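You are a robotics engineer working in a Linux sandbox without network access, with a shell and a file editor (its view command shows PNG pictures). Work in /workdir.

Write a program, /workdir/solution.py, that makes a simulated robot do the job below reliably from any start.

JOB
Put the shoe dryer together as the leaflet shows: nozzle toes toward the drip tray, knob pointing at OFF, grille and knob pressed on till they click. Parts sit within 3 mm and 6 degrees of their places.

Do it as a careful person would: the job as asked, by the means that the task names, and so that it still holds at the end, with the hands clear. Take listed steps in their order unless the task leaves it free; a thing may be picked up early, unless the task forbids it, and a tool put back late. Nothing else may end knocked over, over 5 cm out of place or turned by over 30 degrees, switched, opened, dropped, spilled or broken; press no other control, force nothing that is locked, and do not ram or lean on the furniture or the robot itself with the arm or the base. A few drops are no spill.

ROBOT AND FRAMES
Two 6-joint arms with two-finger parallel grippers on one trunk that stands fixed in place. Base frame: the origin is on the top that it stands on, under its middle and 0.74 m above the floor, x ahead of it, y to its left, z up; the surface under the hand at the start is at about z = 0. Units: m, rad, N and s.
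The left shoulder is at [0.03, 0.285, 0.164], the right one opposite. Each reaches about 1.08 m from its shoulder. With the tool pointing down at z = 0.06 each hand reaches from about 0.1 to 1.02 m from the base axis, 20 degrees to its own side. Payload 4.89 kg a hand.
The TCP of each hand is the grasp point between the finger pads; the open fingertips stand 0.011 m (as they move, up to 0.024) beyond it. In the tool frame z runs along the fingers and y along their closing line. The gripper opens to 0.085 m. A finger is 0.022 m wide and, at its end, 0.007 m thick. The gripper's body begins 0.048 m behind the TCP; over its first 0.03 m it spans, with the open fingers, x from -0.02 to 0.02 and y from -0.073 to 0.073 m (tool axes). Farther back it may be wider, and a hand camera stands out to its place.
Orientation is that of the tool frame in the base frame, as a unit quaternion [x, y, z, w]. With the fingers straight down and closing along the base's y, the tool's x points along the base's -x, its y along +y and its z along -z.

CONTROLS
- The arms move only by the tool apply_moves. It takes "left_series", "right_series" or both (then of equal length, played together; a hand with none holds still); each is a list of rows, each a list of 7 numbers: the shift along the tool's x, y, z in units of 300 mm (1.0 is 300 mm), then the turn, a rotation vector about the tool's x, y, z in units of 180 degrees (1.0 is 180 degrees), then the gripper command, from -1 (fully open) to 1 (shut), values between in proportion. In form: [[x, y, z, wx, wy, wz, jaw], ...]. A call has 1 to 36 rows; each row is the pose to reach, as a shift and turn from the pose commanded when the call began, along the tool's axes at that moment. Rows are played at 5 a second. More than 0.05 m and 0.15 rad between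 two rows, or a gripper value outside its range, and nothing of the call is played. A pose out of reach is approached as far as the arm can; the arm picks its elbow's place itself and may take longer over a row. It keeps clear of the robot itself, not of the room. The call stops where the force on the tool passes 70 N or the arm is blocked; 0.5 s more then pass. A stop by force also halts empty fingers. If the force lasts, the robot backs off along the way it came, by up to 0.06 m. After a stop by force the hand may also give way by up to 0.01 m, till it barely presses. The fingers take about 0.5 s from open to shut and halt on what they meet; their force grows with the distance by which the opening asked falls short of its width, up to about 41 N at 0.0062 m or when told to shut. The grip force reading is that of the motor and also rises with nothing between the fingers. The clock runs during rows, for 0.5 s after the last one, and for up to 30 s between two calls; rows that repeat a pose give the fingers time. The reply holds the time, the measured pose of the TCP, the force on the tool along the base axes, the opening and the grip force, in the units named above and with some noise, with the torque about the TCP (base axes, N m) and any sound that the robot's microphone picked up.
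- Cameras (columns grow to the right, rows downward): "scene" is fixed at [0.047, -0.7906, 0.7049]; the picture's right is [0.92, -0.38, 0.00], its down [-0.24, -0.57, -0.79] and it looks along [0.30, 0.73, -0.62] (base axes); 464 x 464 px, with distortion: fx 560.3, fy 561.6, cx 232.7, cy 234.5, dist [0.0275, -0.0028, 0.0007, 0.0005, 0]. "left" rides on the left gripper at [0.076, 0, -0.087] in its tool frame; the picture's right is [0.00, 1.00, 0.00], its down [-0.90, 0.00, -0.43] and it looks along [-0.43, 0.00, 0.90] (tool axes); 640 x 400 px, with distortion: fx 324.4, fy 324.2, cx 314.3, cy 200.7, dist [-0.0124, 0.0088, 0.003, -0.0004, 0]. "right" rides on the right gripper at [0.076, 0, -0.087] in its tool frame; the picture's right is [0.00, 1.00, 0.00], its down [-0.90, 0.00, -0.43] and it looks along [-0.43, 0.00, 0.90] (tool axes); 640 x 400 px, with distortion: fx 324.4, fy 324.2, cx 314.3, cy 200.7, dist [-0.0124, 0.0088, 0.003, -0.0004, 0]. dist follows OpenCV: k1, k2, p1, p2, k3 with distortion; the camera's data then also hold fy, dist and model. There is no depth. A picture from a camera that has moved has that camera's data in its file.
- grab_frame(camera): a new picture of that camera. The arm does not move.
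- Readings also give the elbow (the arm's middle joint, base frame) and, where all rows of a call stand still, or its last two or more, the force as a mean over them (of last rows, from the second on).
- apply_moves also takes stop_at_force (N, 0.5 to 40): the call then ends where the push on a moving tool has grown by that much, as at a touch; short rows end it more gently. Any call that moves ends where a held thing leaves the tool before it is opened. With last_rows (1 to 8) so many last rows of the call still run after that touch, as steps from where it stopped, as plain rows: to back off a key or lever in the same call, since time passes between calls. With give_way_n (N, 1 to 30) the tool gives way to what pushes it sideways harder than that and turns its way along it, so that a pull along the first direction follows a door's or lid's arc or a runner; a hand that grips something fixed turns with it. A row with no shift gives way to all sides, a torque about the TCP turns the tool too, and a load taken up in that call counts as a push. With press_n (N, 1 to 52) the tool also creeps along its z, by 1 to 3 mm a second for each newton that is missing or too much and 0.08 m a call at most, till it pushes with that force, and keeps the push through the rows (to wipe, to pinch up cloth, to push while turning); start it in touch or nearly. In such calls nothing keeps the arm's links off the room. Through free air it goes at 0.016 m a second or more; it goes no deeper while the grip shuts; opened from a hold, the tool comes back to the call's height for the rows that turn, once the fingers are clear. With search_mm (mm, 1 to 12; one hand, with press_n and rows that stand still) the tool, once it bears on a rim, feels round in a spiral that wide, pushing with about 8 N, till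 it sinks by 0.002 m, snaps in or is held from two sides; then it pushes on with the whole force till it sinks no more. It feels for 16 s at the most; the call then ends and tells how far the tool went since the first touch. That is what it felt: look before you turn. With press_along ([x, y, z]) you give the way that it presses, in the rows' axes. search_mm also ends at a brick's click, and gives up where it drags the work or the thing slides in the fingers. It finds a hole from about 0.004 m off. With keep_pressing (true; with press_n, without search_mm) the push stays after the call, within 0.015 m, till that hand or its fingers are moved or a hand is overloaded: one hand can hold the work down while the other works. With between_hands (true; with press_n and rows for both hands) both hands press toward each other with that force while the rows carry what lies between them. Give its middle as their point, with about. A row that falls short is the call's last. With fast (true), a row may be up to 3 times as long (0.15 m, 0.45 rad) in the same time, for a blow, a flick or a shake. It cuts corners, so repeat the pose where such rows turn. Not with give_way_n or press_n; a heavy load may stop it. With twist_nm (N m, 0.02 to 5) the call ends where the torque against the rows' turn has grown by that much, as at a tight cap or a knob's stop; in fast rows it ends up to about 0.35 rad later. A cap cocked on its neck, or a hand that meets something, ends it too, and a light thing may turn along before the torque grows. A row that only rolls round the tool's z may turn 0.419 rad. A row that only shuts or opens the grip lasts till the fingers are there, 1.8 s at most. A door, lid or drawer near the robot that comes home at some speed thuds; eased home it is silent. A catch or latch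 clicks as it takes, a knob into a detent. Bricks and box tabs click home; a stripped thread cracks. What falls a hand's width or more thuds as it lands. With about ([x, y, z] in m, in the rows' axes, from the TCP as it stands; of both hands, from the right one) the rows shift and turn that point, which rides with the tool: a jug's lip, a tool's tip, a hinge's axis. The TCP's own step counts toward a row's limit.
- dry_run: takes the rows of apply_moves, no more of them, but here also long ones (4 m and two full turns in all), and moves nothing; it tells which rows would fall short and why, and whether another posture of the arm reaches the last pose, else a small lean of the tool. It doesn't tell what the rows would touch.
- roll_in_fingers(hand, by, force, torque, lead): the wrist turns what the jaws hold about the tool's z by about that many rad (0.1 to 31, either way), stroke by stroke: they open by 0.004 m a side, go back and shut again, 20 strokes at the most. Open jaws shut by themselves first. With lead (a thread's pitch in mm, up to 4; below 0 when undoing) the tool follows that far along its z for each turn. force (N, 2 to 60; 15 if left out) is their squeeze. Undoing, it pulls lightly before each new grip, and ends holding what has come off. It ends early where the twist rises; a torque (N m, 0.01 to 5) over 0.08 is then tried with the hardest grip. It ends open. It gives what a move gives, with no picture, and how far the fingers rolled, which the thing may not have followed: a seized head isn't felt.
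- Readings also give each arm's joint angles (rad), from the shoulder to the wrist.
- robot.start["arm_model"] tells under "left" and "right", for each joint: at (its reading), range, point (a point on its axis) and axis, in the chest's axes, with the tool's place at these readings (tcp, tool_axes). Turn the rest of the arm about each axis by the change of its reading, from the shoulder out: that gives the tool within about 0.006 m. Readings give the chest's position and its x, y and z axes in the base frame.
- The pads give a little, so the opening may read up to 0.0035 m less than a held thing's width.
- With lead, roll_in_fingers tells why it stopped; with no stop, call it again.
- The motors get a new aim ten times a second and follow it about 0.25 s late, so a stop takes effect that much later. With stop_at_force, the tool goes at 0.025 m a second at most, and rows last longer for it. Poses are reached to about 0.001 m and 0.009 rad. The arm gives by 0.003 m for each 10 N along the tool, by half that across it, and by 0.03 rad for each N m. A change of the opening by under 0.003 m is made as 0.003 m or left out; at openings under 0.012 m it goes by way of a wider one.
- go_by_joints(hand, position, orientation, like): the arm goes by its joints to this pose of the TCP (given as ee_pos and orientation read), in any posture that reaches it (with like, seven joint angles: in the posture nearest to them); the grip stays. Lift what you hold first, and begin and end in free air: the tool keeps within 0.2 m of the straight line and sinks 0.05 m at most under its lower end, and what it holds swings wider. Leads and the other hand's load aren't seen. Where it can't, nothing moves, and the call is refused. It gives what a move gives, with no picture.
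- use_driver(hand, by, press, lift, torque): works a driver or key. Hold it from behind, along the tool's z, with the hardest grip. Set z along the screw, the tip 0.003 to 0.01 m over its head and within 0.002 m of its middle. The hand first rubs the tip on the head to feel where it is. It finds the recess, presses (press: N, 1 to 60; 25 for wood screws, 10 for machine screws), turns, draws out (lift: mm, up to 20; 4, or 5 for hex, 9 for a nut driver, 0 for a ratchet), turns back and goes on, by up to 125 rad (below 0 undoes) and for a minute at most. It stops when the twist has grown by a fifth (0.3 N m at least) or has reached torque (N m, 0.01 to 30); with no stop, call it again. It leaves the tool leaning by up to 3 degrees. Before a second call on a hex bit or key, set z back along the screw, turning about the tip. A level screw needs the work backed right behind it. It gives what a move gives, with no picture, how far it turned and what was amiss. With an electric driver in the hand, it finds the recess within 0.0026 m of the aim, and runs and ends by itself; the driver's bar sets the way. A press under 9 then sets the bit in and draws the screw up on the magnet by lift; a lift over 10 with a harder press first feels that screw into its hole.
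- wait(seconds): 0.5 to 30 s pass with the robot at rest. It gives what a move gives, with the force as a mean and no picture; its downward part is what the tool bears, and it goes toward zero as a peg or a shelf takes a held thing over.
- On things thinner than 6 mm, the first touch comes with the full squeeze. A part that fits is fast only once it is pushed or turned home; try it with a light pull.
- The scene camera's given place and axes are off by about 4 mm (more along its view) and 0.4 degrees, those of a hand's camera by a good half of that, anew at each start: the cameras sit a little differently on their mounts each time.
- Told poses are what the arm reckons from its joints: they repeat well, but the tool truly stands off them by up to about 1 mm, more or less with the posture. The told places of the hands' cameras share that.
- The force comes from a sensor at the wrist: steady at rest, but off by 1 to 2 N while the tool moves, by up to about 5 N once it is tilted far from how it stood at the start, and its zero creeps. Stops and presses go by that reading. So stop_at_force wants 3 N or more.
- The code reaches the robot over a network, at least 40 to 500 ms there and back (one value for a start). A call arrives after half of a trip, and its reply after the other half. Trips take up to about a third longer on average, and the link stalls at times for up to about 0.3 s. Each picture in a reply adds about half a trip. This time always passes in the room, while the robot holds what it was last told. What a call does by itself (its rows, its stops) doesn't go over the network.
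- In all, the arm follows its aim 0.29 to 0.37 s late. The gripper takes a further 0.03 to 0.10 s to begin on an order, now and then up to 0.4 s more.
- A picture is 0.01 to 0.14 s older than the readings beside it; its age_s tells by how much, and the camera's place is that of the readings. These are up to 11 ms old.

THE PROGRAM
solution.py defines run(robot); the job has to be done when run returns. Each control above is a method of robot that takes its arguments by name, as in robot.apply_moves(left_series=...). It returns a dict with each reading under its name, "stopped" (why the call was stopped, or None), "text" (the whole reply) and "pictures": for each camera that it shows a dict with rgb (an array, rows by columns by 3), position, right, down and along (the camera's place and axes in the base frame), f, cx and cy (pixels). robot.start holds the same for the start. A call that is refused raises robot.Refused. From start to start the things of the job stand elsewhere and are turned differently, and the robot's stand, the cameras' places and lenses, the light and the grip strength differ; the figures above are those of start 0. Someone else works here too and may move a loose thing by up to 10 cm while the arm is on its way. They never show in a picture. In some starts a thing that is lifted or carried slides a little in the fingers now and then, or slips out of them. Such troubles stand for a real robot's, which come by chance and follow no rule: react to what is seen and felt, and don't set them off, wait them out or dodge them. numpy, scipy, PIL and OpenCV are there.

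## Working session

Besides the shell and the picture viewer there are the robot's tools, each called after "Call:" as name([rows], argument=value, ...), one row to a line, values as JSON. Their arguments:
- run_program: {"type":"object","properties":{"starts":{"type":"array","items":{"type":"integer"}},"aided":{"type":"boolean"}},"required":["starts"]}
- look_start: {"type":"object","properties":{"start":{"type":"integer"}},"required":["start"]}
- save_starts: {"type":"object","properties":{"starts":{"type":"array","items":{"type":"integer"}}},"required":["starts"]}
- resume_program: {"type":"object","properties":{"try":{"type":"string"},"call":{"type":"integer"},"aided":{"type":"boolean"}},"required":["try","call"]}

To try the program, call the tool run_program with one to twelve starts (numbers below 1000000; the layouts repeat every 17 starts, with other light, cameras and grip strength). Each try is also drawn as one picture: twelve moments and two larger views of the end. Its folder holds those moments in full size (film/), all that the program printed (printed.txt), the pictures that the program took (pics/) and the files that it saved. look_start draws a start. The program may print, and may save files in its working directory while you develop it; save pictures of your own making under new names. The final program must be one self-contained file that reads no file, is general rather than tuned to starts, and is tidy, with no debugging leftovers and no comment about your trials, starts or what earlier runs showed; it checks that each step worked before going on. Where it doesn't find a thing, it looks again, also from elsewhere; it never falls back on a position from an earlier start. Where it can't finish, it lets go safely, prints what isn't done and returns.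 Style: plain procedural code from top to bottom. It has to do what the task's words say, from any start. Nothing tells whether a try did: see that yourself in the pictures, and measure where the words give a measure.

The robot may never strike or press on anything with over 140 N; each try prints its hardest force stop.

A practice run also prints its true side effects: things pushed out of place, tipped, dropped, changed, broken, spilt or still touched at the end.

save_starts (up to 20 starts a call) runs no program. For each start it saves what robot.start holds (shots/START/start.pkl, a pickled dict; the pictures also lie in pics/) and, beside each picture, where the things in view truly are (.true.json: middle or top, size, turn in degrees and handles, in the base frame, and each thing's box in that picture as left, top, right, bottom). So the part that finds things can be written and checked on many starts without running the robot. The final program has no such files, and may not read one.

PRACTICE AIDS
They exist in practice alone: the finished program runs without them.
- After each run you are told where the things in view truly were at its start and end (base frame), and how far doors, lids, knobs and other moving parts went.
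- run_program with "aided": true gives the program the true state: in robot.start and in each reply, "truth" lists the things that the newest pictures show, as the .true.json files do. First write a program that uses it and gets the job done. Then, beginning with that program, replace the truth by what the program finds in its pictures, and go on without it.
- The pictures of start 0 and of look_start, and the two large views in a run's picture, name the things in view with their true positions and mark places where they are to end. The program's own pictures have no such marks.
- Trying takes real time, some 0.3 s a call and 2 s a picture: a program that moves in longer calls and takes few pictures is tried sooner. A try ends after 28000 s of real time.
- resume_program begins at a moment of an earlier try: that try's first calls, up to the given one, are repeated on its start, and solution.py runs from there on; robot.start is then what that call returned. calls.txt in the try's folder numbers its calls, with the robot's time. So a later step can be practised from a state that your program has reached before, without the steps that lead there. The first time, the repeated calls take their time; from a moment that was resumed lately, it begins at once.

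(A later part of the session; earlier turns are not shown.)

```bash
cd /workdir; cat dev/p7*.py; cat dev/vlib.py dev/lg.sh dev/ed.py dev/build.sh
```

```text
# ---------------------------------------------------------------- handling parts

# The seats in the leaflet's order: the kind of part, its place in the body's frame, how far above
# that place it enters, and the number of the seat whose part carries it.
SEATS = [("filter", (-0.07, 0, 0.022), 0.038, None), ("wheel", (0, 0, 0.022), 0.038, None),
         ("knob", (0.07, -0.01, 0.06), 0.011, None), ("grille", (0, 0, 0.054), 0.007, None),
         ("tray", (0, -0.09, 0.014), 0.011, None),
         ("tube", (0.12, 0, 0.06), 0.02, None), ("tube", (-0.12, 0, 0.06), 0.02, None),
         ("tube", (0.12, 0, 0.135), 0.02, 5), ("tube", (-0.12, 0, 0.135), 0.02, 6),
         ("nozzle", (0.12, 0, 0.21), 0.02, 7), ("nozzle", (-0.12, 0, 0.21), 0.02, 8)]
CLICKING = ("knob", "grille")


def part_in(number):
    return next((thing for thing in state["things"] if thing.get("seat") == number), None)


def seat_pose(number):
    """Where the part of this seat belongs: in the body, or on the tube that carries it."""
    _, place, _, carrier = SEATS[number]
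    pose = state["body"]["pose"] @ shift(*place)
    if carrier is not None and part_in(carrier):
        pose[:2, 3] = carry(part_in(carrier)["pose"], [0, 0, 0.075])[:2]
    return pose


def nearest_alike(kind, seat, pose):
    """The seat, turned into that one of its equal poses which lies nearest to the given pose."""
    angle = heading(inverse(seat) @ pose)
    period = 360 if kind == "knob" else KINDS[kind][1]
    return seat @ turn("z", period * round(angle / period) if period else angle)


def foot(kind, pose):
    """The corners of a part's underside."""
    _, _, half_x, half_y, *_ = BULK[kind][0]
    return carry(pose, ring(half_x, half_y, 0) if KINDS[kind][1] else circle(half_x, 0, facets=4))


def held_pose(hand):
    return tool_now(hand) @ state["held"][hand]["in hand"]


def check_hold(hand):
    """Raises Trouble, with the part noted as lost, if it is no longer between the fingers."""
    part = state["held"].get(hand)
    if part and not max(part["width"] - 0.006, 0.0012) < opening_now(hand) < part["width"] + 0.008:
        part["pose"] = held_pose(hand)
        del state["held"][hand]
        lose(part)
        raise Trouble(f"the {part['kind']} is not in the fingers")


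def take(part, plan):
    """Goes over the part, looks at it once more, grips it and lifts it."""
    hand, kind = plan["hand"], part["kind"]
    set_jaws(hand, plan["opening"])
    if not go(hand, shift(z=RISE) @ part["pose"] @ plan["tool"], RISE):
        raise Trouble(f"no way to the {kind}")
    view = take_view(hand)
    recheck([view], part)
    on_table = part["pose"][2, 3] < 0.008 or not is_upright(part["pose"])
    fit = fit_thing([view], kind, part["pose"], things_but(part), spread=None if on_table else (0.002, 0.002, 0.0002, 0.005, 0.005, 0.03))
    if fit["seen"] > 0.3 and fit["support"] < 0.5:
        lose(part)
        raise Trouble(f"the {kind} is not where it was")
    if fit["seen"] > 0.3:
        moved = np.linalg.norm(foot(kind, fit["pose"]) - foot(kind, part["pose"]), axis=1).max()
        part["pose"] = fit["pose"]
        if moved > 0.007:
            raise Trouble(f"the {kind} has moved")
    if state["lost"]:
        raise Trouble("something has been moved")
    tool = part["pose"] @ plan["tool"]
    glide(hand, shift(z=RISE - 0.015) @ tool)
    if glide(hand, shift(z=0.004) @ tool, 0.005, stop_at_force=6) or glide(hand, tool, 0.002, stop_at_force=6):
        lose(part)
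        raise Trouble(f"the fingers met something on their way down to the {kind}")
    set_jaws(hand, 0)
    hold = inverse(tool_now(hand)) @ part["pose"]
    part.update({"in hand": shift(y=(inverse(plan["tool"])[1, 3] - hold[1, 3])) @ hold, "width": plan["width"], "seat": None})
    state["held"][hand] = part
    check_hold(hand)
    start = tool_now(hand)
    stopped = glide(hand, shift(z=0.04 if not on_table else 0.012) @ start, 0.004, stop_at_force=12)
    check_hold(hand)
    if stopped:
        raise Trouble(f"the {kind} does not come up")
    glide(hand, shift(z=RISE) @ start, 0.025)
    check_hold(hand)


def let_go(hand):
    """Opens the fingers a little and lifts the hand clear."""
    part = state["held"][hand]
    part["pose"] = held_pose(hand)
    del state["held"][hand]
    set_jaws(hand, min(part["width"] + 0.012, FULL_OPEN))
    start = tool_now(hand)
    play(hand, [shift(z=height) @ start for height in (0.003, 0.008, 0.015, 0.025, 0.04, 0.065, 0.095, RISE, RISE)])


def measure_held(hand, view):
    """Finds how the part sits in the fingers, from a view of the hand's own camera.

    One view hardly tells the distance, so the depth of the grip is kept unless the part has plainly slid.
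    """
    part = state["held"][hand]
    model, before = MODELS[part["kind"]], part["in hand"]
    views = [dict(view, tool=np.eye(4), load=[])]
    spin = 0.02 if part["kind"] == "knob" else 0.001
    fit = fit_model(views, model, before, (0.0001, 0.0001, 0.00004, 0.0005, 0.001, spin), spans=(7, 4, 3))
    crept = abs(difference(fit["pose"], before)[0]) > 0.0013
    if crept or fit["support"] < 0.8:
        starts = [shift(x, 0, z) @ turn("y", pitch) @ before for x, z, pitch in (
            (0, 0, 0), (0, 0.004, 0), (0, 0.009, 0), (0, -0.004, 0), (0.004, 0, 0), (-0.004, 0, 0), (0, 0.003, 7), (0, 0.003, -7))]
        fits = [fit_model(views, model, start, (0.0002, 0.0001, 0.0006, 0.001, 0.01, spin), spans=(16, 10, 5, 3)) for start in starts]
        slid = max(fits, key=lambda other: other["support"] + 0.05 * (other is fits[0]))
        fit = slid if slid["support"] > fit["support"] + (-0.03 if crept else 0.1) else fit
    if fit["support"] < 0.4:
        raise Trouble(f"the {part['kind']} can't be made out in the fingers")
    part["in hand"] = fit["pose"]
    view["load"] = [{"kind": part["kind"], "pose": view["tool"] @ fit["pose"]}]


def measure_seat(views, number):
    """Finds the body, and the tube that carries this seat, afresh in close views."""
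    body, carrier = state["body"], SEATS[number][3]
    fit = fit_model(views, MODELS["body"], body["pose"], (0.0002, 0.0002, 1e-6, 1e-6, 1e-6, 0.0005), things_but(body), (8, 5, 3))
    if fit["support"] < 0.7:
        fit = fit_model(views, MODELS["body"], body["pose"], STANDING, things_but(body), (16, 10, 5, 3))
    if fit["support"] < 0.55:
        lose(body)
        raise Trouble("the dryer body is not where it was")
    move_body(fit["pose"])
    if carrier is not None:
        tube = part_in(carrier)
        upright = nearest_alike("tube", body["pose"] @ shift(*SEATS[carrier][1]), tube["pose"])
        fit = fit_model(views, MODELS["tube"], upright, (0.0001, 0.0001, 1e-6, 1e-6, 1e-6, 0.002), things_but(tube), (8, 5, 3))
        if fit["seen"] > 0.25 and fit["support"] < 0.35:
            lose(tube)
            raise Trouble("a tube has come off")
        tube["pose"] = fit["pose"]


def sight(hand, number):
    """Looks at the held part and its seat; gives the seat's pose."""
    view = take_view(hand)
    measure_held(hand, view)
    measure_seat([view], number)
    return nearest_alike(SEATS[number][0], seat_pose(number), held_pose(hand))


def hold_at(hand, goal):
    """Brings the held part straight to a pose."""
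    part = state["held"][hand]
    stopped = glide(hand, goal @ inverse(part["in hand"]), 0.012)
    check_hold(hand)
    if stopped:
        raise Trouble(f"the {part['kind']} met something: {stopped}")


def force_now(hand):
    return np.array(state["reading"].get(hand + "_mean force", state["reading"][hand + "_ft_force"]))


def press(hand, force, rows, aside=(0, 0), **options):
    """Presses the held part straight down, shifting it aside by so much; tells whether it clicked."""
    tool = tool_now(hand)
    play(hand, [shift(*aside) @ tool] * rows, press_n=force, press_along=[float(x) for x in -tool[2, :3]], **options)
    check_hold(hand)
    return any(sound in str(state["reading"].get("heard")) for sound in ("snap", "click"))


def feel_in(hand, seat):
    """Lowers the held part into its seat, yielding to the side that the rim pushes it to; tells whether it is home."""
    kind = state["held"][hand]["kind"]
    hanging, push, slack = force_now(hand), np.zeros(3), 0.0035 if kind in CLICKING else 0.002

    def height():
        return held_pose(hand)[2, 3] - seat[2, 3]

    for searching in [False] * 5 + [True, False]:
        sideways = np.linalg.norm(push[:2]) > 1.0
        if push[2] < 3:
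            glide(hand, shift(z=-height() - 0.002) @ tool_now(hand), 0.002, stop_at_force=3.5)
        elif not sideways and not searching:
            continue
        if searching:
            clicked = press(hand, 10, 4, search_mm=4)
        else:
            clicked = press(hand, 6, 4, 0.0008 * unit(push[:2]) * sideways)
        push = force_now(hand) - hanging
        if clicked or height() < slack:
            return clicked or kind not in CLICKING or press(hand, 26, 10) or press(hand, 36, 8)
    return False


def insert(hand, number):
    """Lines the held part up over its seat by sight, and brings it home by feel."""
    kind, _, entry, _ = SEATS[number]
    seat = sight(hand, number)
    for _ in range(3):
        if np.linalg.norm(difference(seat, held_pose(hand))[3:5]) > 0.2:
            raise Trouble(f"the {kind} sits too crooked in the fingers")
        hold_at(hand, shift(z=entry + 0.013) @ seat)
        seat = sight(hand, number)
        for above in (0.008, 0.003):
            hold_at(hand, shift(z=entry + above) @ seat)
        if feel_in(hand, seat):
            return
        glide(hand, shift(z=seat[2, 3] + entry + 0.02 - held_pose(hand)[2, 3]) @ tool_now(hand), 0.003, stop_at_force=10)
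        check_hold(hand)
        seat = sight(hand, number)
    raise Trouble(f"the {kind} does not go in")


def set_down(hand, goal):
    """Sets the held part down on the table, at about this pose."""
    part = state["held"][hand]
    if not go(hand, shift(z=RISE) @ goal @ inverse(part["in hand"]), RISE):
        raise Trouble(f"no way to set the {part['kind']} down")
    view = take_view(hand)
    try:
        measure_held(hand, view)
    except Trouble as trouble:
        print(trouble)
    tool = goal @ inverse(part["in hand"])
    glide(hand, shift(z=RISE - 0.015) @ tool)
    if not glide(hand, shift(z=0.008) @ tool, 0.005, stop_at_force=5):
        glide(hand, shift(z=-0.006) @ tool, 0.0015, stop_at_force=3)
    check_hold(hand)
    let_go(hand)
    part["pose"] = shift(*(part["pose"] - goal)[:2, 3]) @ goal


def put_away(hand):
    """Sets the held part down wherever there is room, as near upright as the grip allows."""
    part = state["held"][hand]
    part["pose"] = held_pose(hand)
    grip = {"hand": hand, "tool": inverse(part["in hand"]), "width": part["width"], "score": 0}
    for up in KINDS[part["kind"]][2]:
        plan = plan_setting_down(part, [dict(grip, rest=rest) for rest in new_rests(part, grip, [up])], lambda pose: True)
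        if plan:
            return set_down(hand, plan["goal"])
    raise Trouble(f"no room to set the {part['kind']} down")


def misfit(views, part):
    """Looks how a part sits in its seat; tells what is wrong, or None."""
    kind, number = part["kind"], part["seat"]
    seat = nearest_alike(kind, state["body"]["pose"] @ shift(*SEATS[number][1]), part["pose"])
    lifts = [np.eye(4), shift(z=0.005), shift(z=0.01)]
    if kind == "tray":
        lifts += [shift(z=0.005) @ turn("y", pitch) for pitch in (2.2, -2.2)]
    spread = (0.001, 0.001, 0.002, 0.01, 0.015, 0.04)
    fits = [fit_model(views, MODELS[kind], seat @ lift, spread, things_but(part), (7, 4, 3)) for lift in lifts]
    fit = max(fits, key=lambda one: one["support"] + 0.05 * (one is fits[0]))
    if fit["seen"] < 0.25:
        return None
    if fit["support"] < 0.4:
        lose(part)
        return f"the {kind} is not in its place"
    error = difference(fit["pose"], seat)
    part["pose"] = fit["pose"]
    high = (foot(kind, fit["pose"])[:, 2] - seat[2, 3]).max()
    if np.linalg.norm(error[:2]) > 0.003 or high > 0.004 or np.linalg.norm(error[3:]) > 0.09:
        part["seat"] = None
        return f"the {kind} does not sit right"
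    part["pose"] = shift(*error[:2]) @ seat @ turn("z", np.degrees(error[5]))
    return None


def fill_seat(number):
    """Fits a part into the seat, or moves a part so that one can be fitted."""
    kind, _, entry, _ = SEATS[number]
    seat = seat_pose(number)
    parts = [thing for thing in things_but() if thing["kind"] == kind and thing.get("seat") is None]
    parts = [part for part in parts if np.linalg.norm(part["pose"][:2, 3] - seat[:2, 3]) < 0.02] or parts
    held = [(hand, part) for hand, part in state["held"].items()]
    if held:
        hand, part = held[0]
    else:
        plans = [(plan_fitting(part, seat), part) for part in parts]
        plan, part = max((pair for pair in plans if pair[0]), key=lambda pair: pair[0]["score"], default=(None, None))
        if not plan:
            part, plan = next(filter(None, (plan_help(part, seat) for part in parts)), (None, None))
            if not plan:
                raise Trouble(f"no {kind} is within reach")
            take(part, plan)
            return set_down(plan["hand"], plan["goal"])
        take(part, plan)
        hand, part["turn"] = plan["hand"], heading(inverse(seat) @ plan["goal"])
    height = max(entry + 0.04, RISE - seat[2, 3])
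    if not go(hand, shift(z=height) @ seat_pose(number) @ turn("z", part["turn"]) @ inverse(part["in hand"]), height):
        raise Trouble(f"no way to the seat of the {kind}")
    insert(hand, number)
    let_go(hand)
    part["seat"] = number
    views = [take_view(hand)]
    measure_seat(views, number)
    wrong = misfit(views, part)
    if wrong:
        raise Trouble(wrong)


def recover():
    """Gets the hands free and clear after trouble, and finds what has been lost."""
    for hand in HANDS:
        try:
            check_hold(hand)
        except Trouble as trouble:
            print(trouble)
        if hand not in state["held"] and state["jaw"][hand] > 0.99:
            set_jaws(hand, opening_now(hand) + 0.012)
        rise_clear(hand)
    if missing():
        hands = sorted(HANDS, key=lambda hand: (hand in state["held"], hand in state["parked"]))
        for hand in HANDS:
            if hand not in state["held"]:
                set_jaws(hand, FULL_OPEN)
        find_lost(hands)
    state["lost"] = []
    for hand in list(state["held"]):
        put_away(hand)


def inspect():
    """Looks the dryer over from several sides; tells what is wrong with it."""
    body = state["body"]
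    for hand in HANDS:
        set_jaws(hand, FULL_OPEN)
    ways = [(heading(body["pose"]) + angle, 35) for angle in (90, 140, 40, -90, -140, -40, 180, 0)]
    views = look_around(HANDS, body["pose"][:3, 3] + 0.12 * UP, 0.38, [((yaw + 180) % 360 - 180, slant) for yaw, slant in ways], 3)
    measure_seat(views, 0)
    faults = [misfit(views, part_in(number)) for number, seat in enumerate(SEATS) if part_in(number) and seat[0] != "wheel"]
    return [fault for fault in faults if fault]


def assemble():
    """Fills the seats in their order, then looks the whole over; goes back to whatever is not right."""
    troubles, inspections, unsettled = np.zeros(len(SEATS)), 0, False
    while troubles.max() < 5 and inspections < 4:
        empty = [number for number in range(len(SEATS)) if not part_in(number)]
        try:
            if unsettled:
                unsettled = False
                recover()
            elif empty:
                troubles[empty[0]] += 0.25
                fill_seat(empty[0])
            else:
                inspections += 1
                faults = inspect()
                if not faults:
                    return
                raise Trouble("; ".join(faults))
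        except (Trouble, state["robot"].Refused) as trouble:
            print(trouble)
            troubles[empty[0] if empty else 0] += 1
            unsettled = True


def leave():
    """Lets go of whatever is held, without dropping it, and takes both hands out of the way."""
    for hand in list(state["held"]):
        try:
            put_away(hand)
        except Trouble:
            if hand in state["held"]:
                glide(hand, shift(z=-tool_now(hand)[2, 3]) @ tool_now(hand), 0.004, stop_at_force=4)
                let_go(hand)
    for hand in sorted(HANDS, key=lambda hand: hand in state["parked"]):
        rise_clear(hand)
        park(hand)


def run(robot):
    state.clear()
    state.update({"robot": robot, "reading": robot.start, "jaw": {hand: -1.0 for hand in HANDS}, "mount": {}, "told mount": {},
                  "calibrated": set(), "table tint": {}, "things": [], "held": {}, "lost": [], "parked": set(),
                  "unknown": [block(shift(0.7, 0.02), 0.27, 0.36, 0, 0.275)]})
    for stage in (explore, assemble, leave):
        try:
            if stage is not assemble or "body" in state:
                stage()
        except (Trouble, robot.Refused) as trouble:
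            print(trouble)
    undone = [seat[0] for number, seat in enumerate(SEATS) if not part_in(number)]
    print("Not done: " + ", ".join(undone) if undone else "The shoe dryer is put together.")
import pickle,glob,time,sys
for f in [f[:-3].split('/')[-1] for f in sorted(glob.glob('/workdir/dev/p[0-9]_*.py'))]: exec(open(f'/workdir/dev/{f}.py').read())
def reset(): state.update({'mount':{},'told mount':{},'calibrated':set(),'held':{},'table tint':{},'views':[],'right edge':.66,'far wall':.69,'left wall':.54})
def load(path):
    d=pickle.load(open(path,'rb')); reset(); V=[]
    for c in d['pics']:
        state['reading']=c['reading']; v=make_view(c['hand'],c); v.update(tag=c['tag'],rgb=c['rgb'],truth=c['truth'],reading=c['reading']); V.append(v)
    return V,d['truth']
def loadpk(path):
    c=pickle.load(open(path,'rb')); h=c['hand']; r=dict(pickle.load(open('/workdir/shots/0/start.pkl','rb')))
    for k in('ee_pos','orientation','grip_width','joint angles'): r[h+'_'+k]=c[k]
    r[OTHER[h]+'_joint angles']=[-2.5,-.5,0,1,1,1.5,0]
    state['reading']=r; v=make_view(h,c); v['rgb']=c['rgb']; v['tag']=path.split('/')[-1]; return v
KIND={'dryer body':'body','fan wheel':'wheel','charcoal filter':'filter','drip tray':'tray','air tube':'tube','shoe nozzle':'nozzle','fan grille':'grille','timer knob':'knob','dryer leaflet':'leaflet'}
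def true_pose(t):
    k=KIND[t['name']]; P=shift(*t['centre'][:2])@turn('z',t['yaw'])
    if k=='body': P=P@shift(y=.03)
    if k=='nozzle': P=P@shift(y=.014)
    if k=='filter' and t['tilt']: P=P@shift(z=.007)@turn('y',90)@shift(z=-.027)
    return P
def draw(view,found,scale=3,size=None,gam=.7):
    px=found['pixels']; lo=np.maximum(px.min(0)-12,0).astype(int); hi=np.minimum(px.max(0)+12,[639,399]).astype(int)
    if size: scale=size/max(hi-lo)
    im=(255*(view['rgb'][lo[1]:hi[1],lo[0]:hi[0],::-1]/255.)**gam).astype('u1'); im=cv2.resize(im,None,fx=scale,fy=scale,interpolation=cv2.INTER_CUBIC)
    for p,g in zip(px,found['good']):
        cv2.circle(im,tuple(map(int,np.round(((p-lo+.5)*scale-.5)*16))),14,(0,255,0) if g else (0,0,255),-1,cv2.LINE_AA,4)
    if size: o=np.zeros((size,size,3),'u1'); o[:im.shape[0],:im.shape[1]]=im[:size,:size]; im=o
    return im
def sheet(ims,cols,name='a'):
    H=max(i.shape[0] for i in ims);W=max(i.shape[1] for i in ims)
    o=np.zeros((H*((len(ims)+cols-1)//cols),W*cols,3),np.uint8)
    for k,i in enumerate(ims): o[k//cols*H:k//cols*H+i.shape[0],k%cols*W:k%cols*W+i.shape[1]]=i
    cv2.imwrite('/workdir/pics/'+name+'.png',o)
def measure(make,par,obs,spread,sig=None,rounds=3,spans=(7,4,3),fixed=()):
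    """obs: list of [views,pose]; fits dims in par (dict, mm)"""
    keys=[k for k in par if k not in fixed]; p0=dict(par); anchors=[o[1] for o in obs]
    for it in range(rounds):
        m=make({k:v/1000 for k,v in par.items()}); dm=[make({j:(v+(.05 if j==k else 0))/1000 for j,v in par.items()}) for k in keys]
        A=np.diag([1/(sig or 3)**2]*len(keys)); b=A@np.array([p0[k]-par[k] for k in keys]); res=[]
        for o,an in zip(obs,anchors):
            r=fit_model(o[0],m,o[1],spread,spans=spans,anchor=an); r=fit_model(o[0],m,r['pose'],spread,spans=(3,),anchor=an); o[1]=r['pose']; res.append(r)
            Js,Jp,w,y=[],[],[],[]
            for f in r['each']:
                if not f: continue
                e=f['edge']; t=(np.linalg.norm(f['local']-m['from'][e],axis=1)/np.linalg.norm(m['to'][e]-m['from'][e],axis=1))[:,None]
                Js.append(np.stack([(((d['from'][e]*(1-t)+d['to'][e]*t-f['local'])@o[1][:3,:3].T)*f['slope'][:,:3]).sum(1)/.05 for d in dm],1)); Jp.append(f['slope']); w.append(f['weight']); y.append(f['place'])
            if not Js: continue
            Js,Jp,w,y=map(np.concatenate,(Js,Jp,w,y)); Pr=np.diag(1/np.square(spread)); Hp=np.linalg.inv(Jp.T@(Jp*w[:,None])+Pr); C=Js.T@(Jp*w[:,None])
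            A+=Js.T@(Js*w[:,None])-C@Hp@C.T; b+=Js.T@(w*y)-C@Hp@(Jp.T@(w*y)-Pr@difference(o[1],an))
        d=np.linalg.solve(A,b)
        for k,x in zip(keys,d): par[k]+=x
    sd=np.sqrt(np.diag(np.linalg.inv(A)))
    print(' '.join(f'{k}={par[k]:.2f}({s:.2f})' for k,s in zip(keys,sd)),'support',np.mean([r['support'] for r in res]).round(2))
    return res
_cp=camera_pose
def camera_pose(view): return view['camera'] if 'camera' in view else _cp(view)
RUNS=['007_start0','007_start9','007_start13']+[f'008_start{k}' for k in(1,2,3,4,5,6,7,8,10,11,12,16)]
def cached():
    C=pickle.load(open('/workdir/dev/cache.pkl','rb'))
    for V,T in C.values():
        for v in V: v['image']=cv2.GaussianBlur(np.asarray(v['rgb'],np.float32),(0,0),.6); v['load']=[]
    return C
import copy
def recs(run): return pickle.load(open(f'/workdir/runs/{run}/rec.pkl','rb'))
def rview(c):
    """restores state and gives the view of a record"""
    state.clear(); state.update(copy.deepcopy(c['state'])); state['reading']=c['reading']
    rgb=cv2.imdecode(np.frombuffer(c['png'],'u1'),1)[...,::-1]; v=make_view(c['hand'],dict(c,rgb=rgb)); v.update(rgb=rgb,tag=c['tag'],truth=c['truth'])
    held=state['held'].get(c['hand'])
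    if held: v['load']=[{'kind':held['kind'],'pose':v['tool']@held['in hand']}]
    return v
def overlay(view,kind,pose,size=400,others=()):
    f=edge_profiles(view,MODELS[kind],pose,others,3)
    if f is None: return np.zeros((size,size,3),'u1')
    f['good']=((np.abs(f['offsets'])<1.3)&(f['merit']>.25)).any(1); return draw(view,f,size=size)
def full(v,items,k=1.3):
    """items: (kind,pose,others)"""
    im=(255*(v['rgb'][...,::-1]/255.)**.75).astype('u1').copy(); im=cv2.resize(im,None,fx=k,fy=k,interpolation=cv2.INTER_CUBIC)
    for kind,pose,others in items:
        f=edge_profiles(v,MODELS[kind],pose,others,3)
        if f:
            good=((np.abs(f['offsets'])<1.3)&(f['merit']>.25)).any(1)
            for p,g in zip(f['pixels'],good): cv2.circle(im,tuple(map(int,np.round(((p+.5)*k-.5)*16))),14,(0,255,0) if g else (0,0,255),-1,cv2.LINE_AA,4)
    return im
#!/bin/bash
# lg.sh RUN FROM TO [exclude-regex]
awk -v a=$2 -v b=$3 '{n=substr($0,2,4); gsub(/[^0-9 ]/,"",n); split(n,p," "); if (p[1]+0>=a && p[1]+0<=b) print}' /workdir/runs/$1/log.txt | grep -v "${4:-hold_at\|view }" | sed 's/fill_seat\///; s/stopped in row//; s/the force on the tool changed by as.*//; s/(\(left\|right\) hand)://; s/stop_at_force/saf/; s/  */ /g; s/, /,/g' | cut -c1-${W:-170}
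def sub(f,a,b,n=1):
    f='/workdir/dev/'+f; s=open(f).read(); assert s.count(a)>=1,(f,a); open(f,'w').write(s.replace(a,b) if n==0 else s.replace(a,b,n))
def cut(f,a,b,new):
    f='/workdir/dev/'+f; s=open(f).read(); i=s.index(a); j=s.index(b,i) if b else len(s); open(f,'w').write(s[:i]+new+s[j:])
P1,P2,P3,P4,P5,P6,P7,XD='p1_arm.py','p2_fit.py','p3_things.py','p4_find.py','p5_plan.py','p6_look.py','p7_job.py','x_dev.py'
#!/bin/bash
# build.sh [dev]
cd /workdir
cat dev/p[1-7]_*.py > solution.py
if [ "$1" != "" ]; then cat dev/x_dev.py >> solution.py; fi
for f in "${@:2}"; do cat $f >> solution.py; done
python3 -c "import ast;ast.parse(open('/workdir/solution.py').read())" && wc -l solution.py
```

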